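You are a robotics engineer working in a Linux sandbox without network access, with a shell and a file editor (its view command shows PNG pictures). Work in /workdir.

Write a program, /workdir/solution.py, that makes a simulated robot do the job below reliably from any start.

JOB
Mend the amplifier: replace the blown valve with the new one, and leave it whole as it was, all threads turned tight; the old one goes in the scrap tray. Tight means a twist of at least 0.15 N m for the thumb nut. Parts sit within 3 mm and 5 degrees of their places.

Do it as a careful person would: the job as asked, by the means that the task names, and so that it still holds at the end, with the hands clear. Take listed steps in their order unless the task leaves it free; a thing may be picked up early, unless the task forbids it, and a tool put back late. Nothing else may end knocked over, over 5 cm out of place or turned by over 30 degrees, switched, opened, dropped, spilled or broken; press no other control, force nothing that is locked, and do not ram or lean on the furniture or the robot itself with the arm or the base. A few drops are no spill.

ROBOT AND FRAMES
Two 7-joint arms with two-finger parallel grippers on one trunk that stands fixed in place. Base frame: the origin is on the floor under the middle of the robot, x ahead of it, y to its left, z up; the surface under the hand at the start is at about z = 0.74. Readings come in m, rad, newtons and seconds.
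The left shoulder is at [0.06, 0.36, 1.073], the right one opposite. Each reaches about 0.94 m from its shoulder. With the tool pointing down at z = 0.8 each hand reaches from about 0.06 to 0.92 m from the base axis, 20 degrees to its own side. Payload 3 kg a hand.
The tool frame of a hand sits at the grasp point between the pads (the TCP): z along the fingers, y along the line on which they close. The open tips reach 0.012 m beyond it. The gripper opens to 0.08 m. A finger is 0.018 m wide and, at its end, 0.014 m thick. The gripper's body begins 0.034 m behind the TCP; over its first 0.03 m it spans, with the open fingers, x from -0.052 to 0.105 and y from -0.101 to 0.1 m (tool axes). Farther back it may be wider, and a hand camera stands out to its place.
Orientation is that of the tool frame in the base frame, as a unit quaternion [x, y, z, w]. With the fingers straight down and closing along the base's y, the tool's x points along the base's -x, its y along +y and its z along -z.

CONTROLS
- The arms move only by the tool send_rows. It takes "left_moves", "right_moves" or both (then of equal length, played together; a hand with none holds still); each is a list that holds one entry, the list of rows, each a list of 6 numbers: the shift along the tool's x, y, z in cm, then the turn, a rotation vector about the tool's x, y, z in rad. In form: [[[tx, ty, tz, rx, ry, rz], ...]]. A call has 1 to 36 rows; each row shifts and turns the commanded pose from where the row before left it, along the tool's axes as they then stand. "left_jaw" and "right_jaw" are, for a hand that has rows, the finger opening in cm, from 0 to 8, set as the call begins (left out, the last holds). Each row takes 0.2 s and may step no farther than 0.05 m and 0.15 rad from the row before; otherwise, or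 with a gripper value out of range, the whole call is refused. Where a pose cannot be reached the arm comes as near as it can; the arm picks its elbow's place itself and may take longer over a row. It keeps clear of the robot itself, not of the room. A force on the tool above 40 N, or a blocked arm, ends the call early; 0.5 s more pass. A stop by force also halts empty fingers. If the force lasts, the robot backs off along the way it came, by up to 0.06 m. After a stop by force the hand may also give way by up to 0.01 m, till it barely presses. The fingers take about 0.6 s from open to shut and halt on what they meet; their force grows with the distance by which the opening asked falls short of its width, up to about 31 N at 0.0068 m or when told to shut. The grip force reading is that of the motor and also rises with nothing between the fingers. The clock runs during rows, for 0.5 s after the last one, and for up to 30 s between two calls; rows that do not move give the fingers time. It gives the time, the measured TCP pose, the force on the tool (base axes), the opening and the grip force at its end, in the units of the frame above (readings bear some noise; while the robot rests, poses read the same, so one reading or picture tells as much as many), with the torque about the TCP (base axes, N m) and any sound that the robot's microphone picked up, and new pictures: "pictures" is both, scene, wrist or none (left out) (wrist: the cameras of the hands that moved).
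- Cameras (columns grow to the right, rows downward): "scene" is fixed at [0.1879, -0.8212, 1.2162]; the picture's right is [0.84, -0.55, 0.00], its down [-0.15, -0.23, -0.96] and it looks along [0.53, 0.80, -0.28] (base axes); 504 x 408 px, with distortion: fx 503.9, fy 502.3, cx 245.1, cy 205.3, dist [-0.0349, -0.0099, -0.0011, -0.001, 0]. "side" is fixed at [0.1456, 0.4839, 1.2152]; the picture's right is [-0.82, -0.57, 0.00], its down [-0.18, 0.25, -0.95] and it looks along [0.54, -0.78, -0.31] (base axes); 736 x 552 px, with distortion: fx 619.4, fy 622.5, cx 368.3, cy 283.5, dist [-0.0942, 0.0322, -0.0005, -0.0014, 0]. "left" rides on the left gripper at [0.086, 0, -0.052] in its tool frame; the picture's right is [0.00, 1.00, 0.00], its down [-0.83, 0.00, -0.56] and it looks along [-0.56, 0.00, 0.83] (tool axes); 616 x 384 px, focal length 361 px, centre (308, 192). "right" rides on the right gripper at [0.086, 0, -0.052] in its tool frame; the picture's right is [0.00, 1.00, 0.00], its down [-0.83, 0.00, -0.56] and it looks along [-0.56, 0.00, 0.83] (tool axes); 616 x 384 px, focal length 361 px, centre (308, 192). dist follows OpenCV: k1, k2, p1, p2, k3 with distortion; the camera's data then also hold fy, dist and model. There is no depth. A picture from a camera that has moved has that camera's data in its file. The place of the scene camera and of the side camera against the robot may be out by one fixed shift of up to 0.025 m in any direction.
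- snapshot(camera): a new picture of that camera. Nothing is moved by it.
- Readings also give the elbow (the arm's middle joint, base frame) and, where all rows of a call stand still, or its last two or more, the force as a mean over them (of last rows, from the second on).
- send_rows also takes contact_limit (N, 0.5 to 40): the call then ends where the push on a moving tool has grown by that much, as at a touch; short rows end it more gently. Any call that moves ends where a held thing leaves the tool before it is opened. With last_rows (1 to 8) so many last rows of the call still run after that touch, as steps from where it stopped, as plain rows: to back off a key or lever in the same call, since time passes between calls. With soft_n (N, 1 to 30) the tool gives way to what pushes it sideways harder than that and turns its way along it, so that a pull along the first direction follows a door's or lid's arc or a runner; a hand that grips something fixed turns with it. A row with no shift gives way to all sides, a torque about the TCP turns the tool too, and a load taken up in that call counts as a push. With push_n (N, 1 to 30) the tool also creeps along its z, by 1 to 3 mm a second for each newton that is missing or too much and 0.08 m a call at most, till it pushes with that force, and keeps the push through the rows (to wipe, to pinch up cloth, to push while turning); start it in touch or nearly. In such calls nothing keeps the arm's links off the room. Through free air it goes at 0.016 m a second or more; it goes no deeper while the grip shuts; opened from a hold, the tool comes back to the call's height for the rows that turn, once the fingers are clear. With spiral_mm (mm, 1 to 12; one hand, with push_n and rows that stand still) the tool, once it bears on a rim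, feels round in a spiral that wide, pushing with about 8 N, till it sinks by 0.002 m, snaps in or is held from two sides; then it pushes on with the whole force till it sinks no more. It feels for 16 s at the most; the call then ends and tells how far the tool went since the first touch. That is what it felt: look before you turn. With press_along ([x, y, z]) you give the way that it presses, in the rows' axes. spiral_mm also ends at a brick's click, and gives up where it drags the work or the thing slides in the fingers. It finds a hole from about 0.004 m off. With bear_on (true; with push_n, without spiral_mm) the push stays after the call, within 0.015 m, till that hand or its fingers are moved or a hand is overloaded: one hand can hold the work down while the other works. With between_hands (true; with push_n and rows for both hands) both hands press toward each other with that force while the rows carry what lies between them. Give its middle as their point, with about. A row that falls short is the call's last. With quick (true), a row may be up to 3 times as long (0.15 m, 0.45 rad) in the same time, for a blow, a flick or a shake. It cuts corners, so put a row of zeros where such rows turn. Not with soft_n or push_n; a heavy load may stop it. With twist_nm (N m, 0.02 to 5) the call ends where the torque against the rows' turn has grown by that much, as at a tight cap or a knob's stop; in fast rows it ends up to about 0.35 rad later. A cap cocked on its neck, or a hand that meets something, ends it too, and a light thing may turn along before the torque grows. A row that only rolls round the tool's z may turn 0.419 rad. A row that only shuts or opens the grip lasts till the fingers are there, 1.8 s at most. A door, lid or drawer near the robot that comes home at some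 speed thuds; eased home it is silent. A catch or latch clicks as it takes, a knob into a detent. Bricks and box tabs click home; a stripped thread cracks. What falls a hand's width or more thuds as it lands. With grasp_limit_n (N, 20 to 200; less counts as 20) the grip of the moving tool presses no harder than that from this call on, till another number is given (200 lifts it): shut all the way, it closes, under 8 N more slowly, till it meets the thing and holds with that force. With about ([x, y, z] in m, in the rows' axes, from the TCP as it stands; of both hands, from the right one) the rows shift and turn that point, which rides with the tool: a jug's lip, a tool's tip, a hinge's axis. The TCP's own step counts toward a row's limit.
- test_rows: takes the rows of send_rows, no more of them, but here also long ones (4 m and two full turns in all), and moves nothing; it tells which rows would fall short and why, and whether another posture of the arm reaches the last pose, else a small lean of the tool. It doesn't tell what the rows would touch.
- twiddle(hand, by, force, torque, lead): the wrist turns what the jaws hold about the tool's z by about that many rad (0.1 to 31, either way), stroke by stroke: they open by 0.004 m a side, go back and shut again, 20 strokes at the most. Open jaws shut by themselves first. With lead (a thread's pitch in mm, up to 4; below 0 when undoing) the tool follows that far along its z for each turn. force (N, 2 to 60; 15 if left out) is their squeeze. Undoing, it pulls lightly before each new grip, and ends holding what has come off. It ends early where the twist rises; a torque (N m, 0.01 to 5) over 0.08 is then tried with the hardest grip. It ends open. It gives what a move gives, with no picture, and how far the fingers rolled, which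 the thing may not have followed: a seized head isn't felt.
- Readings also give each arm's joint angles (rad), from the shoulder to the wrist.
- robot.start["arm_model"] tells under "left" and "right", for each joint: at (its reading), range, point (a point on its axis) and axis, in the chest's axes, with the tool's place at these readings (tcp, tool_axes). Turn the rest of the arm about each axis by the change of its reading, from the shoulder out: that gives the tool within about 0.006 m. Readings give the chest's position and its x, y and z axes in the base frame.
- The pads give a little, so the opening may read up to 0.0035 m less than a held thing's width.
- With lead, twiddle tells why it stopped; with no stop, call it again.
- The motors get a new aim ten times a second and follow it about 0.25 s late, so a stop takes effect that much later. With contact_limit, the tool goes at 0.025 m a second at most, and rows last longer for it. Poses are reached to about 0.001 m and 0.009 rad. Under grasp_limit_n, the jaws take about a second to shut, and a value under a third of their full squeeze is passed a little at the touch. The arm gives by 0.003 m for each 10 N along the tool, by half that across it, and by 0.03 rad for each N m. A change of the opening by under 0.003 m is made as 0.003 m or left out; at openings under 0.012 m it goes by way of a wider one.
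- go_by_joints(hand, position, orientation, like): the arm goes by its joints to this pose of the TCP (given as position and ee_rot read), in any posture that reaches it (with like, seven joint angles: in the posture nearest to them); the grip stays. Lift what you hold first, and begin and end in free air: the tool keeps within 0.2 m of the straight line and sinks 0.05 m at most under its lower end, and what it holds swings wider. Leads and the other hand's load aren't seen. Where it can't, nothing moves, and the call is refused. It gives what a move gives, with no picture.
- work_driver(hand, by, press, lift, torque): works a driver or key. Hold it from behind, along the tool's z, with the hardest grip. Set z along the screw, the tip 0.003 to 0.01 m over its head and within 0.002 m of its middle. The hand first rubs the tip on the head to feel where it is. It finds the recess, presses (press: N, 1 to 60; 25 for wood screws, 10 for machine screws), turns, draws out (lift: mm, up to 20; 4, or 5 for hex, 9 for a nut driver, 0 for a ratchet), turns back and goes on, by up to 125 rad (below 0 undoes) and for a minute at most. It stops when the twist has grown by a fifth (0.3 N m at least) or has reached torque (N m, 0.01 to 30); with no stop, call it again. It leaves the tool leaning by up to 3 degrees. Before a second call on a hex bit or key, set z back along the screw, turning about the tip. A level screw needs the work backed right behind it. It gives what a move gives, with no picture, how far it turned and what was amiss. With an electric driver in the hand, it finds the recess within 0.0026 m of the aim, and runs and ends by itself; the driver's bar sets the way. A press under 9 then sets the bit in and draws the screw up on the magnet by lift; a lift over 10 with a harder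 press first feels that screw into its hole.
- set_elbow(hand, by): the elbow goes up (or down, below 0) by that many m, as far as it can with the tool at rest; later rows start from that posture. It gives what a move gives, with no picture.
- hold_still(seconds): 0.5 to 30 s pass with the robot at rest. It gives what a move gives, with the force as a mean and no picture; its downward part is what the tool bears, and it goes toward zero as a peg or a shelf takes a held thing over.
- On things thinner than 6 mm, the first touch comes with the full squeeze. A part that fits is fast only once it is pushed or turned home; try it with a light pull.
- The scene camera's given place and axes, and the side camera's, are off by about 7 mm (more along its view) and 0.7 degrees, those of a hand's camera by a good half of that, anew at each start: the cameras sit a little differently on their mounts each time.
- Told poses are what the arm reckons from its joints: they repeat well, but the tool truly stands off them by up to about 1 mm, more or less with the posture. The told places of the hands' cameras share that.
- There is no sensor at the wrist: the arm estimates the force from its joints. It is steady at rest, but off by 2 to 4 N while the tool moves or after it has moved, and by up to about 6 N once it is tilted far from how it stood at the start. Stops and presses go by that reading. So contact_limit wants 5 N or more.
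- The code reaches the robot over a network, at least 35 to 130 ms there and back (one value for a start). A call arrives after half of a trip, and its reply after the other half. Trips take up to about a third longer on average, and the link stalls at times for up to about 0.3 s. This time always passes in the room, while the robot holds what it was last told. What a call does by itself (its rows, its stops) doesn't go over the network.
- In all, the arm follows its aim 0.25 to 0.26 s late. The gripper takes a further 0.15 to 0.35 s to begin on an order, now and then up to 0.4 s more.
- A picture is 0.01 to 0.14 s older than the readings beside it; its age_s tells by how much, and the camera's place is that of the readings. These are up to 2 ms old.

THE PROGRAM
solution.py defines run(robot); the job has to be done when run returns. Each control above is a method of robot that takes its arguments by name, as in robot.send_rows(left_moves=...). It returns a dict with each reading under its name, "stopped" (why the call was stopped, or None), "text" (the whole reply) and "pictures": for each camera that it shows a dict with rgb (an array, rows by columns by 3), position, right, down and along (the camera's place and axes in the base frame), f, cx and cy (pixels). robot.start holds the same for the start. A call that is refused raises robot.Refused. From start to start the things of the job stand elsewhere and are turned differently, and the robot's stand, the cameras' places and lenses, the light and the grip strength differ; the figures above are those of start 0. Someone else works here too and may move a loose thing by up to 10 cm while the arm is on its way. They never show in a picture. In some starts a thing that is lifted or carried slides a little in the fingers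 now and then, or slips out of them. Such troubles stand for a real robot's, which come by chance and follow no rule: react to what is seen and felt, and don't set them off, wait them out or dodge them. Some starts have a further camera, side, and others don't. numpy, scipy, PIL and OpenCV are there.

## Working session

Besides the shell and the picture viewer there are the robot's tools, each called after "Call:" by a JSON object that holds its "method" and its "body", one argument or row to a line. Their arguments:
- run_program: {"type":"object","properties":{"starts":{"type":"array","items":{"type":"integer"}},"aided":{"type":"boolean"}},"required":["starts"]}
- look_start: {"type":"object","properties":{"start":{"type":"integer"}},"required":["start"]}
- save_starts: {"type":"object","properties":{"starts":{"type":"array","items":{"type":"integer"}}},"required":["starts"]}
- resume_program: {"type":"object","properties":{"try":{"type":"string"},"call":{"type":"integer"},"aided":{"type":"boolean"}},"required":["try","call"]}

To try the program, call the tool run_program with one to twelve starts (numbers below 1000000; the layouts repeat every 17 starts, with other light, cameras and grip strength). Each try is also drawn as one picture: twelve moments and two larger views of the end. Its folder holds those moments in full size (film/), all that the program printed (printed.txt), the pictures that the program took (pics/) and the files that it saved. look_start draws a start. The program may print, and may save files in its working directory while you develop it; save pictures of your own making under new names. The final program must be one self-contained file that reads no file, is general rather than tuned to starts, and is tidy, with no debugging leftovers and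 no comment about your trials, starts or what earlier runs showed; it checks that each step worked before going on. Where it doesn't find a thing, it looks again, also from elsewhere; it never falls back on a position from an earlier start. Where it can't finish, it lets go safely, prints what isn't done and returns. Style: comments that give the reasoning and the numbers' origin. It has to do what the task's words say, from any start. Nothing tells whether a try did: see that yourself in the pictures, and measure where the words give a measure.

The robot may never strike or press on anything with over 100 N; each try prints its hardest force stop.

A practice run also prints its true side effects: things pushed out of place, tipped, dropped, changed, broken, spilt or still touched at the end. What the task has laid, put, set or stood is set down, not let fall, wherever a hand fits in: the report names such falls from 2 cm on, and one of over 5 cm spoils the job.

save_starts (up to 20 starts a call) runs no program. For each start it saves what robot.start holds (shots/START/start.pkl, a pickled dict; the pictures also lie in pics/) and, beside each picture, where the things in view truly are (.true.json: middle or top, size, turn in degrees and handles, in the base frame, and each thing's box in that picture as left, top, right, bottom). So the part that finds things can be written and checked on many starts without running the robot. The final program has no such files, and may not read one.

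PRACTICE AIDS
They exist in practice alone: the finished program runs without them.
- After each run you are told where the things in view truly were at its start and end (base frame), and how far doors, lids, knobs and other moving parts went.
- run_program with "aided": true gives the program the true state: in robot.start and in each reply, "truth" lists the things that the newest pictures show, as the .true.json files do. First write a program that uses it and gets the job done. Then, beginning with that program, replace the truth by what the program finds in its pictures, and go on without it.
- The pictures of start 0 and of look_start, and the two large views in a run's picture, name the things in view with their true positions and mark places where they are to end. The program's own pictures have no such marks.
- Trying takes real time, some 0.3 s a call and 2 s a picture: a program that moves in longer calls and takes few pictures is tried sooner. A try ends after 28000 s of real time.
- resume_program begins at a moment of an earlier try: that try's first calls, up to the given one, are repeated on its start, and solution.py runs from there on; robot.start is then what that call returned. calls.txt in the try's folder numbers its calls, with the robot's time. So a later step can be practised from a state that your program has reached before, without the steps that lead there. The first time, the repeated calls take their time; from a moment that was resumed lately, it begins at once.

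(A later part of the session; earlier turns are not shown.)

```bash
cd /workdir && sed -n 520,860p main.py
```

```text
        return self.pose.p[2] - goal.p[2]

    def shift(self, height):
        return self.send(self.line(self.aim, self.aim.raised(height), 0.002))

    def push(self, force, seconds=2.0, **options):
        return self.send([[0] * 6] * round(seconds / 0.2), push_n=force, **options)

    def grip(self, opening):
        self.send([[0] * 6], opening)
        return self.read("opening")

    def let_go(self, opening):
        self.load = None
        self.grip(opening)


# The gripper as boxes in the tool's frame: body, camera and plug, wrist, and the joint behind it.
GRIPPER = np.array([[(-0.028, -0.102, -0.10), (0.028, 0.102, -0.034)],
                    [(-0.052, -0.035, -0.11), (0.110, 0.035, -0.065)],
                    [(-0.050, -0.050, -0.20), (0.050, 0.050, -0.100)],
                    [(-0.110, -0.110, -0.27), (0.110, 0.110, -0.170)]])


def clearance(pose, opening, points):
    """How far the gripper, with its fingers this wide, stays from the points."""
    fingers = [(-0.01, -opening / 2 - 0.016, -0.034), (0.01, opening / 2 + 0.016, 0.012)]
    local = pose.inv()(points)
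    gaps = [np.maximum(np.maximum(low - local, local - high), 0) for low, high in [*GRIPPER, np.array(fingers)]]
    return min(np.linalg.norm(gap, axis=1).min() for gap in gaps)


# ---------------------------------------------------------------------------- the job

class Part:
    """A thing of the job: how it looks, how it is gripped, and where it is."""

    def __init__(self, name, face, solid, grip=0.0, width=0.0, yaws=(), edges=None):
        self.name, self.face, self.solid = name, face, solid
        self.grip, self.width, self.yaws = grip, width, yaws  # the TCP's height over the foot; yaws to grip at
        self.jaw = min(width + 0.02, 0.08)
        self.hang = max(grip, 0.012)
        self.edges = edges or face.edges
        self.pose = None  # where it stands
        self.seat = None  # where it belongs, in the amplifier's frame
        self.spot = None  # where it waits
        self.hand = None
        self.held = None  # its pose in the tool's frame


def nut(name):
    return Part(name, NUT, block(0.025, 0.025, 0.014), NUT.height, 0.024, np.arange(12) * PI / 6)


def valve(name):
    # The glass has flats 22.5 degrees apart; gripped across two of them it does not twist.
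    return Part(name, None, block(0.03, 0.03, 0.092), 0.075, 0.0275, np.radians([45, -45, 90, -90, 135, -135]), valve_edges)


AMPLIFIER = np.vstack([block(0.16, 0.24, CHASSIS_TOP, (0.037, 0)), block(0.065, 0.18, 0.133, (0.077, 0)),
                       block(0.006, 0.006, 0.158), *(block(0.006, 0.006, 0.185, (0, y)) for y in (-STUD_Y, STUD_Y))])


class Job:
    def __init__(self, robot):
        readings = dict(robot.start)
        self.hands = [Hand(robot, readings, name) for name in ("left", "right")]
        self.cage_nuts = [nut("right cage nut"), nut("left cage nut")]
        self.retainer_nut = nut("retainer's nut")
        self.cage = Part("cage", CAGE, np.vstack([block(0.066, 0.236, 0.125), block(0.014, 0.066, 0.149)]),
                         0.140, 0.014, (PI / 2, -PI / 2), held_cage_edges)
        self.retainer = Part("retainer", RETAINER, block(0.034, 0.132, 0.008), 0.007, 0.034, (PI / 2, -PI / 2))
        self.old, self.good, self.spare = valve("blown valve"), valve("good valve"), valve("new valve")
        self.tray = Part("scrap tray", TRAY, block(0.13, 0.11, 0.035))
        self.nuts = [*self.cage_nuts, self.retainer_nut]
        self.parts = [*self.nuts, self.cage, self.retainer, self.old, self.good, self.spare, self.tray]
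        for part, y, z in ((self.cage_nuts[0], -STUD_Y, CAGE_TOP), (self.cage_nuts[1], STUD_Y, CAGE_TOP),
                           (self.cage, 0, CHASSIS_TOP), (self.retainer, 0, RETAINER_SEAT),
                           (self.retainer_nut, 0, RETAINER_SEAT + RETAINER.height),
                           (self.old, -SOCKET_Y, VALVE_SEAT), (self.good, SOCKET_Y, VALVE_SEAT)):
            part.seat = Pose((0, y, z))
        self.amp = None
        self.X, self.Y = np.meshgrid(np.arange(0.2, 0.9, 0.005), np.arange(-0.7, 0.7, 0.005), indexing="ij")
        self.bare = np.zeros(self.X.shape, bool)

    # -- hands

    def use(self, hand):
        """One hand works at a time; the other waits out at its side."""
        for other in self.hands:
            if other is not hand and apart(other.pose.p, other.rest.p) > 0.02:
                other.travel(other.rest)
        return hand

    def hand_for(self, *places):
        """Of the hands whose camera has been measured, the one that has to stretch least."""
        ready = [hand for hand in self.hands if hand.amp]
        return self.use(min(ready, key=lambda hand: max(hand.distance(p) for p in places)))

    def obstacles(self, *but):
        return np.vstack([self.amp(AMPLIFIER)] + [p.pose(p.solid) for p in self.parts if p.pose and p not in but])

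    def grip_yaw(self, hand, part, *poses):
        """The yaw against the part that keeps the gripper clear at these poses, and the wrist at ease."""
        points = self.obstacles(part, *self.beneath(part))

        def merit(yaw):
            grips = [pose @ tool((0, 0, part.grip), yaw) for pose in poses]
            gap = min(clearance(grip, part.jaw, points) for grip in grips)
            strain = max(abs(wrap(grip.yaw - hand.easy_yaw(grip.p))) for grip in grips)
            return min(gap, 0.012) - 0.001 * strain - 0.01 * (strain > 2.6)

        return max(part.yaws, key=merit)

    def beneath(self, part):
        return [self.cage, self.retainer] if part in self.nuts and part.pose.p[2] > BENCH + 0.1 else []

    # -- finding

    def survey(self):
        """Find the amplifier by its two cage nuts, the tray, the spare, and bare bench."""
        for hand in self.hands:
            hand.travel(hand.rest)
        best = {}
        for round_ in (((0.58, 0.17), (0.34, 0.2)), ((0.48, 0.0), (0.66, 0.3)), ((0.45, 0.45), (0.68, 0.1))):
            for hand in self.hands:
                for x, y in round_:
                    self.use(hand).travel(tool((x, y * hand.side, 1.17), 0), jaw=0.08)
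                    view = hand.look()
                    self.bare |= bare_bench(view, self.X, self.Y)
                    middle = (x + 0.15, y * hand.side)
                    for key, found in (("amp", self.search_amp(view, middle, 0.35)),
                                       ("tray", [t for t in search(view, TRAY, at(middle, BENCH), 0.35) if t.score > 0.55]),
                                       ("spare", search_spare(view, middle, 0.35))):
                        if found and (key not in best or found[0].score > best[key].score):
                            best[key] = found[0]
            if len(best) == 3:
                self.amp, self.tray.pose, self.spare.pose = best["amp"], best["tray"], best["spare"]
                return
        raise Trouble(f"found only {sorted(best)} of the amplifier, the tray and the spare")

    @staticmethod
    def amp_frame(a, b):
        """From the two cage nuts; the front is the side that faces the robot."""
        a, b = sorted((a, b), key=lambda p: p[1])
        return Pose(at((a + b) / 2, BENCH), rz(math.atan2(a[0] - b[0], b[1] - a[1])))

    def search_amp(self, view, centre, radius):
        found = []
        for a, b in itertools.combinations(search(view, NUT, at(centre, BENCH + CAGE_TOP), radius, count=8), 2):
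            amp = self.amp_frame(a.p, b.p)
            plate = amp(np.c_[outline(0.03, 0.15), np.full(180, CAGE_TOP)])
            amp.score = a.score + b.score
            if abs(apart(a.p, b.p) - 2 * STUD_Y) < 0.012 and view.sample(dark_grey(view), view.project(plate)).mean() > 0.4:
                found.append(amp)
        return sorted(found, key=lambda pose: -pose.score)

    def calibrate(self, hand):
        """Measure how the camera sits on the hand, and with that where the studs are.

        The camera is some 4 mm and 0.4 degrees off its told place, a nut's hole forgives 1 mm.
        Seen with the hand rolled to all sides, a nut stays put only with the true mounting.
        """
        top = BENCH + CAGE_TOP + NUT.height
        tops = np.array([at(self.amp(part.seat.p), top) for part in self.cage_nuts])
        yaw, middle, sightings = self.amp.yaw, tops.mean(0), []

        def sight(pose):
            hand.travel(pose, jaw=0.08)
            view = hand.look()
            for i, p in enumerate(tops):
                for found in search(view, NUT, p - NUT.height * UP, 0.02, count=1):
                    if found.support > 0.7:
                        sightings.append((view, i, view.project(found(NUT.height * UP))))

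        def misses(x):
            out = [x[:3] / 0.004, x[3:6] / 0.006]
            for view, i, pixel in sightings:
                view.camera = view.told.nudged(x[:6])
                out.append((view.project(at(x[6 + 2 * i:], top)) - pixel) / 0.5)
            return np.concatenate(out)

        def solve():
            x = least_squares(misses, np.r_[hand.mount, tops[:, :2].ravel()], x_scale=0.001, loss="soft_l1").x
            hand.mount, tops[:, :2] = x[:6], x[6:].reshape(2, 2)
            return np.median(abs(misses(x)[6:])) * 0.5

        self.use(hand)
        for swing, distance in ((0, 0.26), (0.8, 0.26), (-0.8, 0.26), (0, 0.18)):
            sight(watching(middle, yaw + swing, distance))
        if len(sightings) < 4:
            raise Trouble("the cage's nuts are not where they were seen")
        solve()
        for p in tops.copy():
            if hand.distance(p) < REACH:
                for swing in (-2.1, -0.7, 0.7, 2.1):
                    sight(tool(p + 0.045 * UP, hand.easy_yaw(p) + swing))
        if solve() > 1 or abs(apart(*tops) - 2 * STUD_Y) > 0.003:
            raise Trouble(f"the {hand.name} camera's pictures of the nuts do not agree")
        hand.amp = self.amp = self.amp_frame(*tops)

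    def plan_spots(self):
        """A place on bare bench for each part that comes off, within its hand's reach."""
        for part in (self.cage, self.retainer, *self.nuts):
            part.spot = self.free_spot(part)

    def free_spot(self, part):
        X, Y, hand = self.X, self.Y, part.hand
        room = cv2.distanceTransform(self.bare.astype(np.uint8), cv2.DIST_L2, 5) * 0.005
        for other in self.parts:
            spot = other.spot if other is not part else None
            if spot:
                # The gripper's body, 0.1 m to each side, passes over low things but not over the cage.
                keep = 0.1 if self.cage in (other, part) else 0.015
                for p in spot(other.solid[other.solid[:, 2] == 0]):
                    room = np.minimum(room, np.hypot(X - p[0], Y - p[1]) - keep)
        stretch = np.hypot(X - hand.shoulder[0], Y - hand.shoulder[1])
        best = -np.inf, None
        for yaw in self.amp.yaw + (np.arange(-2, 3) * PI / 4 if part.face.period else np.zeros(1)):
            foot = np.round(Pose(R=rz(yaw))(part.solid)[:, :2] / 0.005).astype(int) + 30
            kernel = np.zeros((61, 61), np.uint8)
            kernel[tuple(foot.T)] = 1
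            margin = cv2.erode(room.astype(np.float32), kernel, borderValue=0)
            merit = np.minimum(margin, 0.035) - 0.03 * np.hypot(X - self.amp.p[0], Y - self.amp.p[1]) - 0.002 * abs(yaw)
            merit[(margin < 0.008) | (stretch > REACH - 0.03) | (stretch < 0.3)] = -np.inf
            i = np.unravel_index(merit.argmax(), merit.shape)
            if merit[i] > best[0]:
                best = merit[i], Pose((X[i], Y[i], BENCH), rz(yaw))
        if best[1] is None:
            raise Trouble(f"there is no room for the {part.name}")
        return best[1]

    def sight(self, view, part, radius):
        """The part's pose in a picture, within radius of where it was, or None."""
        was = part.pose
        if part is self.spare:
            found = [Pose(pose.p, was.R) for pose in search_spare(view, was.p, radius)]
        else:
            found = search(view, part.face, was.p, radius)
            if part in self.nuts:
                found = [f for f in found if all(n is part or apart(f.p, n.pose.p) > 0.015 for n in self.nuts if n.pose)]
            if part.face.period:  # a half turn looks the same
                found = [f.turned(wrap(f.yaw - was.yaw, PI) + was.yaw - f.yaw) for f in found]
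        return found[0] if found else None

    def locate(self, hand, part, yaw):
        """Look where the part was; failing that from higher up, and then from other sides."""
        top = part.pose(part.solid.max(0) * UP)
        for swing, distance, radius in ((0, 0.24, 0.04), (0, 0.38, 0.16), (1.2, 0.38, 0.2), (-1.2, 0.38, 0.2), (0, 0.45, 0.3)):
            try:
                hand.travel(watching(top, yaw + swing, distance), jaw=None if hand.load else 0.08)
            except Slipped:
                raise
            except Trouble:
                continue
            found = self.sight(hand.look(), part, radius)
            if found:
                part.pose = found
                return
        raise Trouble(f"the {part.name} is not to be found")

    # -- taking and putting

    def close_on(self, hand, part, yaw):
        """From just above the part: go down, shut the fingers, and tell whether they hold it."""
        grip = part.pose @ tool((0, 0, part.grip), yaw)
        hand.move(grip.level(hand.aim.p[2]), jaw=part.jaw, exact=True)
        if hand.lower(grip, step=0.008, limit=8) < 0.003 and abs(hand.grip(0) - part.width) < 0.003:
            self.take_hold(hand, part)
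            return True
        hand.grip(part.jaw)
        hand.move(hand.aim.raised(0.05), 0.015)
        return False

    def take_hold(self, hand, part):
        """Note how the part sits in the fingers while it still stands upright."""
        view = hand.look()
        view.usable[:] = 1
        # The pads have drawn it to their middle and squared it; only its place along them is open.
        local = hand.pose.inv() @ part.pose
        local.p[1] = 0
        pose = fit(view, part.edges, hand.pose, (0.003, 0.001, 0, 0, 0, 0.02), local, (12, 6, 3, 2))
        part.held = hand.pose.inv() @ pose
        part.first_held, part.first_seen = part.held, self.seen_in_hand(view, hand, part)
        hand.load, part.pose = part, None

    @staticmethod
    def seen_in_hand(view, hand, part, starts=((0, 0, 0),)):
        view.usable[:] = 1
        fits = [fit(view, part.edges, hand.pose.nudged(np.array([x, 0, z, 0, pitch, 0])),
                    (0.003, 0.0005, 0.003, 0.01, 0.08, 0.01), part.held, (6, 3, 2)) for x, z, pitch in starts]
        best = max(fits, key=lambda pose: pose.support)
        pose = hand.pose.inv() @ best
        pose.support = best.support
        return pose

    def check_hold(self, hand, part):
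        """Look whether the part has slid since it was taken; the model's own errors cancel out."""
        view = hand.look()
        seen = self.seen_in_hand(view, hand, part)
        if seen.support < 0.85 * part.first_seen.support:
            steps = np.arange(-2, 3)
            seen = self.seen_in_hand(view, hand, part, list(itertools.product(0.003 * steps, 0.003 * steps, 0.1 * steps)))
        part.held = seen @ part.first_seen.inv() @ part.first_held

    def fetch(self, hand, part, goal):
        """Pick a part up from wherever it stands, in a grip that also suits its goal."""
        for _ in range(5):
            yaw = self.grip_yaw(hand, part, part.pose, goal)
            self.locate(hand, part, part.pose.yaw + yaw)
            if part is self.spare:
                self.read_mark(hand, part)
            yaw = self.grip_yaw(hand, part, part.pose, goal)
            above = part.solid[:, 2].max() + 0.04
            hand.travel(part.pose @ tool((0, 0, above), yaw), jaw=part.jaw)
            found = self.sight(hand.look(), part, 0.012)
            if found:  # or else it has been moved meanwhile
                part.pose = found
                if self.close_on(hand, part, yaw):
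                    hand.move(hand.aim.raised(0.025), 0.008)
                    return
        raise Trouble(f"could not pick up the {part.name}")

    def set_down(self, hand, part):
        """Stand the held part on its spot."""
        for _ in range(3):
            spot = part.spot
            if not part.face.period:
                part.pose = spot
                yaw = self.grip_yaw(hand, part, spot)
                part.pose = None
                spot = spot.turned(yaw - (spot @ part.held.inv()).yaw + spot.yaw)
            elif abs(wrap((spot @ part.held.inv()).yaw - hand.easy_yaw(spot.p))) > 2.4:
                spot = spot.turned(PI)
            hand.travel((spot @ part.held.inv()).raised(0.03))
            self.check_hold(hand, part)
            goal = spot @ part.held.inv()
            hand.move(goal.raised(0.015), 0.01)
            if hand.lower(goal, 0.008) < 0.006:
                self.release(hand, part, spot)
                return
```

```bash
cd /workdir && sed -n 860,1200p main.py
```

```text
                return
            hand.move(hand.aim.raised(0.03), 0.01)  # something lies there
            self.bare &= np.hypot(self.X - spot.p[0], self.Y - spot.p[1]) > 0.04
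            part.spot = self.free_spot(part)
        raise Trouble(f"could not set the {part.name} down")

    @staticmethod
    def release(hand, part, pose):
        hand.let_go(part.jaw)
        part.pose = pose
        hand.move(hand.aim.raised(0.045), 0.015)

    def bring_over_seat(self, hand, part, height):
        """Hold the part this high over its seat; gives the tool's pose with the part seated."""
        seat = hand.amp @ part.seat
        if part in self.nuts:
            seat = seat.turned(hand.easy_yaw(seat.p) - (seat @ part.held.inv()).yaw)
        hand.travel((seat @ part.held.inv()).raised(max(height + 0.01, part.clear)))
        self.check_hold(hand, part)
        goal = seat @ part.held.inv()
        if part.clear > height + 0.01:
            hand.move(goal.raised(part.clear))
            hand.lower(goal.raised(height + 0.004), step=0.01, limit=8)
            self.check_hold(hand, part)
            goal = seat @ part.held.inv()
        hand.move(goal.raised(height), 0.01, exact=True)
        return goal

    # -- threads

    @staticmethod
    def stroke(hand, part, axis, z, way):
        """One turn of the wrist on a nut whose top is at z, doing it up (way 1) or undoing it (-1)."""
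        hand.let_go(0.037)
        hand.send(hand.line(hand.aim, tool(at(axis, z), hand.aim.yaw), 0.005), free=True)
        # The left arm's last joint counts the other way round.
        wind = -hand.side * (WRIST_MIDDLE - hand.read("joint angles")[6]) - way * STROKE / 2
        hand.send(hand.rolls(wind) or [[0] * 6], free=True)
        if abs(hand.grip(0) - part.width) > 0.003:
            raise Slipped(f"the {part.name} is not between the fingers")

    @staticmethod
    def twist(hand, way, follow=True):
        half = hand.rolls(way * STROKE / 2)
        travel = way * STROKE / (2 * PI) * PITCH * follow
        if hand.send(half + [[0, 0, 100 * travel, 0, 0, 0]] + half)["stopped"]:
            raise Trouble("the hand met something while it turned a nut")
        return travel

    @staticmethod
    def comes_away(hand):
        """Pull by 3 mm, which is 10 N on a nut that its thread holds."""
        z = hand.pose.p[2]
        hand.shift(0.003)
        if hand.pose.p[2] - z < 0.0013:
            hand.shift(-0.003)
            return False
        hand.shift(0.002)
        if hand.pose.p[2] - z > 0.003:
            return True
        hand.shift(-0.005)
        return False

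    def undo_nut(self, part):
        hand = self.use(part.hand)
        seat = hand.amp @ part.seat
        hand.travel(tool(seat((0, 0, NUT.height + 0.045)), hand.easy_yaw(seat.p)), jaw=0.044, exact=True)
        found = self.sight(hand.look(), part, 0.01)
        if not found:
            raise Trouble(f"the {part.name} is not on its stud")
        z = seat.p[2] + NUT.height
        if hand.lower(tool(at(seat.p, z), hand.aim.yaw), step=0.008, limit=8) > 0.003:
            raise Trouble(f"the fingers do not get round the {part.name}")
        for count in range(16):
            self.stroke(hand, part, seat.p, z, -1)
            z = min(z - self.twist(hand, -1), seat.p[2] + NUT.height + THREAD + 0.0005)
            if count * STROKE > 0.6 * THREAD / PITCH * 2 * PI and self.comes_away(hand):
                part.pose = Pose(at(seat.p, hand.pose.p[2] - NUT.height))
                self.take_hold(hand, part)
                hand.move(hand.aim.raised(0.02), 0.008)
                self.set_down(hand, part)
                return
        raise Trouble(f"the {part.name} does not come off")

    def do_up_nut(self, part):
        hand = self.use(part.hand)
        seat = hand.amp @ part.seat
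        self.fetch(hand, part, part.pose)
        for _ in range(4):
            goal = self.bring_over_seat(hand, part, 0.014)
            high = hand.lower(goal.raised(THREAD), 0.003, step=0.001)
            if high > 0.002:  # it stands on the stud's tip
                hand.push(6, spiral_mm=3)
                high = hand.pose.p[2] - goal.p[2] - THREAD
            if abs(high) < 0.002:
                break
            hand.move(hand.aim.raised(0.012), 0.005)
        else:
            raise Trouble(f"the {part.name} does not go onto its stud")
        low = seat.p[2] + NUT.height
        z, caught = low + THREAD, False
        part.pose = seat
        for _ in range(4):
            self.stroke(hand, part, seat.p, z, 1)
            hand.shift(-0.0015)  # some 5 N, to make the thread catch
            travel = self.twist(hand, 1)
            hand.shift(0.0015)
            caught = not self.comes_away(hand)
            if caught:
                z -= travel
                break
            hand.shift(-0.005)
        if not caught:
            raise Trouble(f"the thread of the {part.name} does not catch")
        # The rest of the thread and one stroke more: on the seated nut the pads slide at about
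        # 0.23 N m, so that stroke leaves it tight and cannot strip it.
        for _ in range(math.ceil(THREAD / PITCH * 2 * PI / STROKE)):
            self.stroke(hand, part, seat.p, z, 1)
            z = max(z - self.twist(hand, 1, z > low + 0.0005), low)
        for _ in range(4):
            hand.let_go(0.037)
            hand.move(tool(at(seat.p, low), hand.easy_yaw(seat.p)))
            reply = hand.call("twiddle", hand=hand.name, by=2, force=15, torque=0.2, lead=1000 * PITCH)
            hand.aim = hand.pose
            if "twist" in (reply["stopped"] or ""):
                self.release(hand, part, seat)
                return
            self.stroke(hand, part, seat.p, low, 1)
            self.twist(hand, 1, False)
        self.release(hand, part, seat)
        raise Trouble(f"the {part.name} does not get tight")

    # -- cage and retainer

    def lift_off(self, part):
        hand = self.use(part.hand)
        part.pose = hand.amp @ part.seat
        yaw = self.grip_yaw(hand, part, part.pose)
        for _ in range(3):
            hand.travel(part.pose @ tool((0, 0, part.solid[:, 2].max() + 0.04), yaw), jaw=part.jaw)
            if self.close_on(hand, part, yaw):
                hand.move(hand.aim.raised(0.02), 0.004)
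                hand.move(hand.aim.raised(part.clear - 0.02), 0.02)
                self.set_down(hand, part)
                return
        raise Trouble(f"could not take hold of the {part.name}")

    def put_back(self, part):
        hand = self.use(part.hand)
        self.fetch(hand, part, hand.amp @ part.seat)
        for _ in range(4):
            goal = self.bring_over_seat(hand, part, 0.014)
            high = hand.lower(goal, 0.005)
            if high > 0.003:  # it rests on the tip of a stud
                hand.push(6, spiral_mm=3)
                high = hand.lower(Pose(at(hand.aim.p, goal.p[2]), hand.aim.R), 0.005)
            if high < 0.003:
                self.release(hand, part, hand.amp @ part.seat)
                return
            hand.move(hand.aim.raised(0.015), 0.005)
        raise Trouble(f"the {part.name} does not go down onto its seat")

    # -- valves

    def pick_blown(self):
        """The leaflet says that the valve with the white top is the blown one."""
        hand = self.hand_for(self.amp.p)
        for swing in (0, 0.5, -0.5):
            hand.travel(watching(hand.amp((0, 0, VALVE_SEAT + DOME[2])), hand.amp.yaw + swing, 0.2), jaw=0.08)
            view = hand.look()
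            light = [dome_light(view, hand.amp @ part.seat) for part in (self.old, self.good)]
            if max(light) > 1.6 * min(light):
                if light[1] > light[0]:
                    self.old.seat, self.good.seat = self.good.seat, self.old.seat
                self.old.pose, self.good.pose = hand.amp @ self.old.seat, hand.amp @ self.good.seat
                self.spare.seat = self.old.seat
                return
        raise Trouble("neither valve has a whiter top than the other")

    def pull_valve(self, hand, part, height):
        part.pose = Pose((hand.amp @ part.seat).p, part.pose.R)
        yaw = self.grip_yaw(hand, part, part.pose)
        for _ in range(3):
            hand.travel(part.pose @ tool((0, 0, 0.125), yaw), jaw=part.jaw)
            if self.close_on(hand, part, yaw):
                z = hand.pose.p[2]
                hand.send(hand.line(hand.aim, hand.aim.raised(0.014), 0.002))
                if hand.pose.p[2] - z > 0.008:
                    hand.move(hand.aim.level(z + height), 0.008)
                    return
                self.release(hand, part, hand.amp @ part.seat)
        raise Trouble(f"the {part.name} does not come out")

    def laying_poses(self, hand):
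        """Tool poses that have the old valve aslant with its foot on the tray's floor, the best first.

        The gripper is too thick to lay it flat. At 58 degrees its body still clears the rim, and
        the valve's middle is only 15 mm above where it will lie.
        """
        part, tray, points = self.old, self.tray.pose, self.obstacles(self.tray)
        outward = hand.easy_yaw(tray.p) + hand.side
        poses = []
        for lean, end, swing in itertools.product(np.radians([58, 45]), (0, PI), np.radians([0, 15, -15, 30, -30, 45, -45])):
            way = tray.yaw + end + swing
            pose = tool((0, 0, 0), way + PI, lean)
            middle = tray((0, 0, 0.004 + 0.032 * math.cos(lean) + BASE_R * math.sin(lean))) + rz(way) @ [0.006, 0, 0]
            pose.p = middle - pose(part.held((0, 0, 0.046)))
            merit = (min(clearance(pose, part.jaw, points), 0.025) + 0.03 * lean
                     - 0.004 * abs(swing) - 0.008 * abs(wrap(way - outward)))
            poses.append((merit, pose))
        return [pose for _, pose in sorted(poses, key=lambda x: -x[0])]

    def scrap_old(self):
        hand = self.hand_for(self.amp(self.old.seat.p), self.tray.pose.p)
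        self.locate(hand, self.tray, 0)
        self.pull_valve(hand, self.old, 0.04)
        self.check_hold(hand, self.old)
        self.locate(hand, self.tray, self.laying_poses(hand)[0].yaw)
        for pose in self.laying_poses(hand)[:8]:
            upright = tool(at(pose.p, BENCH + 0.3), pose.yaw)
            hand.travel(upright)
            if hand.in_reach(hand.line(hand.aim, pose.raised(0.14), 0.045) + hand.line(pose.raised(0.14), pose, 0.045)):
                break
        else:
            raise Trouble("the hand cannot lean over the tray")
        hand.move(pose.raised(0.14))
        hand.look()
        hand.lower(pose.raised(0.015), step=0.01, limit=8)
        high = hand.lower(pose, 0.01)
        if high > 0.008:
            raise Trouble("the blown valve does not get down to the tray's floor")
        hand.let_go(self.old.jaw)
        hand.move(hand.aim.raised(0.14), 0.025)
        hand.move(upright)
        self.locate(hand, self.tray, hand.easy_yaw(self.tray.pose.p))

    def read_mark(self, hand, part):
        """Give the valve's pose the yaw of its mark, read at last from straight in front of it."""
        base = part.pose((0, 0, 0.025))
        yaws = [hand.amp.yaw + swing for swing in (0, 1.3, -1.3, 2.6, -2.6)]
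        while yaws:
            yaw = yaws.pop(0)
            hand.travel(watching(base, yaw, 0.22), jaw=0.08)
            view = hand.look()
            pose = upright_valve(view, part.pose)
            mark = mark_yaw(view, pose) if pose.support > 0.4 else None
            if mark is not None and abs(wrap(mark - yaw)) < 0.35:
                part.pose = Pose(pose.p, rz(mark))
                return
            if mark is not None and len(yaws) < 5:
                yaws[:1] = [mark] + yaws[:1]
        raise Trouble(f"the mark of the {part.name} is not to be seen")

    def plug_in(self, hand, part):
        for _ in range(4):
            goal = self.bring_over_seat(hand, part, 0.02)
            high = hand.lower(goal, 0.002)
            if high > 0.005:  # the spigot stands on the socket
                hand.push(8, spiral_mm=4)
                high = hand.pose.p[2] - goal.p[2]
            if high < 0.005:
                for force in (12, 18, 24, 30, 30):
                    if "snap" in hand.push(force)["text"]:
                        hand.push(1, 1.0)
                        self.release(hand, part, hand.amp @ part.seat)
                        return
            hand.move(hand.aim.level(goal.p[2] + 0.022), 0.004)
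        raise Trouble("the new valve does not go home")

    def fit_spare(self):
        part = self.spare
        hand = self.hand_for(self.amp(part.seat.p), part.pose.p)
        self.fetch(hand, part, hand.amp @ part.seat)
        for _ in range(3):
            self.plug_in(hand, part)
            self.read_mark(hand, part)
            # The key lets it in up to 12 degrees askew; 5 are allowed.
            if abs(wrap(part.pose.yaw - hand.amp.yaw)) < math.radians(3):
                return
            self.pull_valve(hand, part, 0.02)
        raise Trouble("the new valve's mark does not face the front")

    # -- all of it

    def prepare(self):
        self.survey()
        for hand in self.hands:
            if hand.distance(self.amp.p) < REACH + 0.01:
                self.calibrate(hand)
        ready = [hand for hand in self.hands if hand.amp]
        if not ready:
            raise Trouble("the amplifier is out of reach")
        for part in self.parts:
            if part.seat:
                part.pose = self.amp @ part.seat
                part.hand = next((hand for hand in ready if hand.distance(part.pose.p) < REACH), ready[-1])
            part.clear = 0.145 if part is self.cage else 0.025
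        self.plan_spots()

    def steps(self):
        return [("find the parts", self.prepare),
                *((f"undo the {n.name}", lambda n=n: self.undo_nut(n)) for n in self.cage_nuts),
                ("lift off the cage", lambda: self.lift_off(self.cage)),
                ("undo the retainer's nut", lambda: self.undo_nut(self.retainer_nut)),
                ("lift off the retainer", lambda: self.lift_off(self.retainer)),
                ("tell which valve is blown", self.pick_blown),
                ("lay the blown valve in the tray", self.scrap_old),
                ("fit the new valve", self.fit_spare),
                ("put the retainer back", lambda: self.put_back(self.retainer)),
                ("do up the retainer's nut", lambda: self.do_up_nut(self.retainer_nut)),
                ("put the cage back", lambda: self.put_back(self.cage)),
                *((f"do up the {n.name}", lambda n=n: self.do_up_nut(n)) for n in self.cage_nuts)]

    def stand_clear(self):
        for hand in self.hands:
            if not hand.load:
                hand.grip(0.05)
                hand.travel(hand.rest)


def run(robot):
    job = Job(robot)
    steps = job.steps()
    for i, (name, step) in enumerate(steps):
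        try:
            step()
        except (Trouble, robot.Refused) as trouble:
            print(f"Stopped: {trouble}. Not done: {'; '.join(name for name, _ in steps[i:])}.")
            break
    else:
        print("The new valve is in, the old one in the tray, and the amplifier is closed and tight.")
    job.stand_clear()
```

Call:
{"method": "run_program", "body": {
  "starts": [0,2,5,10],
  "aided": true
}}

```text
start 0: the program ran to its end; ended at 447 s after 331 calls; force stops 0; side effects: wj retainer is still touched; picture: runs/015_start0/film.png
truly, at the start (base frame, m): valve retainer middle [0.706, -0.195, 0.884], turned -90.0 degrees; valve cage middle [0.706, -0.195, 0.864], turned -90.0 degrees; valve middle [0.706, -0.15, 0.837], turned -90.0 degrees; valve middle [0.554, -0.271, 0.794], turned -101.0 degrees; thumb nut middle [0.706, -0.195, 0.895], turned -90.0 degrees; thumb nut middle [0.706, -0.094, 0.922], turned -90.0 degrees; thumb nut middle [0.706, -0.296, 0.922], turned -90.0 degrees; blown valve middle [0.706, -0.24, 0.837], turned -90.0 degrees; scrap top [0.565, -0.108, 0.744], turned -78.0 degrees; valve holder middle [0.554, -0.271, 0.751], turned -101.0 degrees; diffuser block middle [0.591, -0.483, 0.781], turned -96.0 degrees; diffuser block middle [0.515, -0.485, 0.757], turned -90.0 degrees; scrap tray middle [0.565, -0.108, 0.757], turned -78.0 degrees; diffuser block middle [0.667, -0.483, 0.781], turned -91.0 degrees; diffuser block middle [0.515, -0.56, 0.757], turned -84.0 degrees; diffuser block middle [0.588, -0.56, 0.769], turned -87.0 degrees
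truly, at the end (base frame, m): valve retainer middle [0.356, 0.139, 0.782], turned -90.0 degrees; valve cage middle [0.627, 0.114, 0.814], turned 180.0 degrees; valve middle [0.706, -0.15, 0.837], turned -90.0 degrees; valve middle [0.554, -0.271, 0.794], turned -101.0 degrees; thumb nut middle [0.351, 0.253, 0.747], turned 75.0 degrees; thumb nut middle [0.351, 0.318, 0.747], turned 74.0 degrees; thumb nut middle [0.416, 0.268, 0.747], turned -171.0 degrees; blown valve middle [0.706, -0.24, 0.837], turned -90.0 degrees; scrap top [0.565, -0.108, 0.744], turned -78.0 degrees; red plug middle [0.604, 0.206, 0.746], turned 90.0 degrees; red plug middle [0.604, 0.244, 0.746], turned 90.0 degrees; orange plug middle [0.604, 0.278, 0.746], turned 90.0 degrees; orange plug middle [0.604, 0.316, 0.746], turned 90.0 degrees; scrap tray middle [0.565, -0.108, 0.757], turned -78.0 degrees; green plug middle [0.604, 0.349, 0.746], turned 90.0 degrees; red patch lead middle [0.703, 0.225, 0.743]
Stopped: there is no room for the retainer. Not done: lift off the retainer; tell which valve is blown; lay the blown valve in the tray; fit the new valve; put the retainer back; do up the retainer's nut; put the cage back; do up the right cage nut; do up the left cage nut.

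start 2: the program ran to its end; ended at 541 s after 391 calls; force stops 1, the hardest at 40 N; side effects: wj retainer is still touched; picture: runs/015_start2/film.png
truly, at the start (base frame, m): valve retainer middle [0.706, 0.055, 0.884], turned -90.0 degrees; valve cage middle [0.706, 0.055, 0.864], turned -90.0 degrees; valve middle [0.706, 0.1, 0.837], turned -90.0 degrees; valve middle [0.577, -0.085, 0.794], turned -67.0 degrees; thumb nut middle [0.706, 0.055, 0.895], turned -90.0 degrees; thumb nut middle [0.706, 0.156, 0.922], turned -90.0 degrees; thumb nut middle [0.706, -0.046, 0.922], turned -90.0 degrees; blown valve middle [0.706, 0.01, 0.837], turned -90.0 degrees; scrap top [0.563, 0.09, 0.744], turned -117.0 degrees; diffuser block middle [0.591, -0.233, 0.781], turned -96.0 degrees; diffuser block middle [0.667, -0.233, 0.781], turned -91.0 degrees; valve holder middle [0.577, -0.085, 0.751], turned -67.0 degrees; diffuser block middle [0.515, -0.235, 0.757], turned -90.0 degrees; diffuser block middle [0.743, -0.23, 0.793], turned -95.0 degrees; diffuser block middle [0.588, -0.31, 0.769], turned -87.0 degrees; diffuser block middle [0.515, -0.31, 0.757], turned -84.0 degrees
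truly, at the end (base frame, m): valve retainer middle [0.399, 0.46, 0.78], turned 0.0 degrees; valve cage middle [0.705, 0.358, 0.814], turned -179.0 degrees; valve middle [0.706, 0.1, 0.837], turned -90.0 degrees; valve middle [0.577, -0.085, 0.794], turned -67.0 degrees; thumb nut middle [0.524, 0.595, 0.747], turned 46.0 degrees; thumb nut middle [0.408, 0.521, 0.747], turned 43.0 degrees; thumb nut middle [0.492, 0.515, 0.747], turned 74.0 degrees; blown valve middle [0.706, 0.01, 0.837], turned -90.0 degrees; red plug middle [0.604, 0.456, 0.746], turned 90.0 degrees; red plug middle [0.604, 0.494, 0.746], turned 90.0 degrees; orange plug middle [0.604, 0.528, 0.746], turned 90.0 degrees; orange plug middle [0.604, 0.566, 0.746], turned 90.0 degrees; green plug middle [0.604, 0.599, 0.746], turned 90.0 degrees; red patch lead middle [0.703, 0.475, 0.743]; orange patch lead middle [0.702, 0.547, 0.743]; scrap tray middle [0.563, 0.09, 0.757], turned -117.0 degrees
Stopped: could not set the retainer down. Not done: lift off the retainer; tell which valve is blown; lay the blown valve in the tray; fit the new valve; put the retainer back; do up the retainer's nut; put the cage back; do up the right cage nut; do up the left cage nut.

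start 5: the program ran to its end; ended at 537 s after 404 calls; force stops 0; side effects: wj retainer is still touched; picture: runs/015_start5/film.png
truly, at the start (base frame, m): valve retainer middle [0.656, 0.005, 0.884], turned -90.0 degrees; valve cage middle [0.656, 0.005, 0.864], turned -90.0 degrees; valve middle [0.656, 0.05, 0.837], turned -90.0 degrees; valve middle [0.631, -0.196, 0.794], turned -113.0 degrees; thumb nut middle [0.656, 0.005, 0.895], turned -90.0 degrees; thumb nut middle [0.656, 0.106, 0.922], turned -90.0 degrees; thumb nut middle [0.656, -0.096, 0.922], turned -90.0 degrees; blown valve middle [0.656, -0.04, 0.837], turned -90.0 degrees; scrap top [0.497, 0.06, 0.744], turned -94.0 degrees; diffuser block middle [0.541, -0.283, 0.781], turned -96.0 degrees; diffuser block middle [0.617, -0.283, 0.781], turned -91.0 degrees; diffuser block middle [0.693, -0.28, 0.793], turned -95.0 degrees; diffuser block middle [0.538, -0.36, 0.769], turned -87.0 degrees; diffuser block middle [0.465, -0.285, 0.757], turned -90.0 degrees; diffuser block middle [0.465, -0.36, 0.757], turned -84.0 degrees; diffuser block middle [0.538, -0.435, 0.757], turned -95.0 degrees
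truly, at the end (base frame, m): valve retainer middle [0.775, 0.541, 0.781], turned -90.0 degrees; valve cage middle [0.655, 0.315, 0.814], turned -180.0 degrees; valve middle [0.656, 0.05, 0.837], turned -90.0 degrees; valve middle [0.631, -0.196, 0.794], turned -113.0 degrees; thumb nut middle [0.418, 0.45, 0.747], turned 55.0 degrees; thumb nut middle [0.384, 0.371, 0.747], turned 14.0 degrees; thumb nut middle [0.384, 0.291, 0.747], turned 43.0 degrees; blown valve middle [0.656, -0.04, 0.837], turned -90.0 degrees; scrap top [0.497, 0.06, 0.744], turned -94.0 degrees; orange patch lead middle [0.652, 0.497, 0.743]; red patch lead middle [0.653, 0.425, 0.743]; green plug middle [0.554, 0.549, 0.746], turned 90.0 degrees; orange plug middle [0.554, 0.516, 0.746], turned 90.0 degrees; orange plug middle [0.554, 0.478, 0.746], turned 90.0 degrees; red plug middle [0.554, 0.444, 0.746], turned 90.0 degrees; red plug middle [0.554, 0.406, 0.746], turned 90.0 degrees
Stopped: could not set the retainer down. Not done: lift off the retainer; tell which valve is blown; lay the blown valve in the tray; fit the new valve; put the retainer back; do up the retainer's nut; put the cage back; do up the right cage nut; do up the left cage nut.

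start 10: the program ran to its end; ended at 215 s after 167 calls; force stops 0; side effects: none; picture: runs/015_start10/film.png
truly, at the start (base frame, m): valve retainer middle [0.656, 0.005, 0.884], turned -90.0 degrees; valve cage middle [0.656, 0.005, 0.864], turned -90.0 degrees; valve middle [0.656, 0.05, 0.837], turned -90.0 degrees; valve middle [0.534, -0.173, 0.794], turned -89.0 degrees; thumb nut middle [0.656, 0.005, 0.895], turned -90.0 degrees; thumb nut middle [0.656, 0.106, 0.922], turned -90.0 degrees; thumb nut middle [0.656, -0.096, 0.922], turned -90.0 degrees; blown valve middle [0.656, -0.04, 0.837], turned -90.0 degrees; scrap top [0.502, -0.033, 0.744], turned -168.0 degrees; diffuser block middle [0.541, -0.283, 0.781], turned -96.0 degrees; diffuser block middle [0.617, -0.283, 0.781], turned -91.0 degrees; diffuser block middle [0.538, -0.36, 0.769], turned -87.0 degrees; diffuser block middle [0.693, -0.28, 0.793], turned -95.0 degrees; diffuser block middle [0.465, -0.285, 0.757], turned -90.0 degrees; diffuser block middle [0.465, -0.36, 0.757], turned -84.0 degrees; valve holder middle [0.534, -0.173, 0.751], turned -89.0 degrees
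truly, at the end (base frame, m): valve retainer middle [0.656, 0.005, 0.884], turned -90.0 degrees; valve cage middle [0.656, 0.005, 0.864], turned -90.0 degrees; valve middle [0.656, 0.05, 0.837], turned -90.0 degrees; valve middle [0.534, -0.173, 0.794], turned -89.0 degrees; thumb nut middle [0.656, 0.005, 0.895], turned -90.0 degrees; thumb nut middle [0.656, 0.106, 0.922], turned -90.0 degrees; thumb nut middle [0.656, -0.096, 0.928], turned 169.0 degrees; blown valve middle [0.656, -0.04, 0.837], turned -90.0 degrees; scrap top [0.502, -0.033, 0.744], turned -168.0 degrees; diffuser block middle [0.465, -0.51, 0.757], turned -85.0 degrees
Stopped: the right cage nut slipped out of the fingers. Not done: undo the right cage nut; undo the left cage nut; lift off the cage; undo the retainer's nut; lift off the retainer; tell which valve is blown; lay the blown valve in the tray; fit the new valve; put the retainer back; do up the retainer's nut; put the cage back; do up the right cage nut; do up the left cage nut.
```

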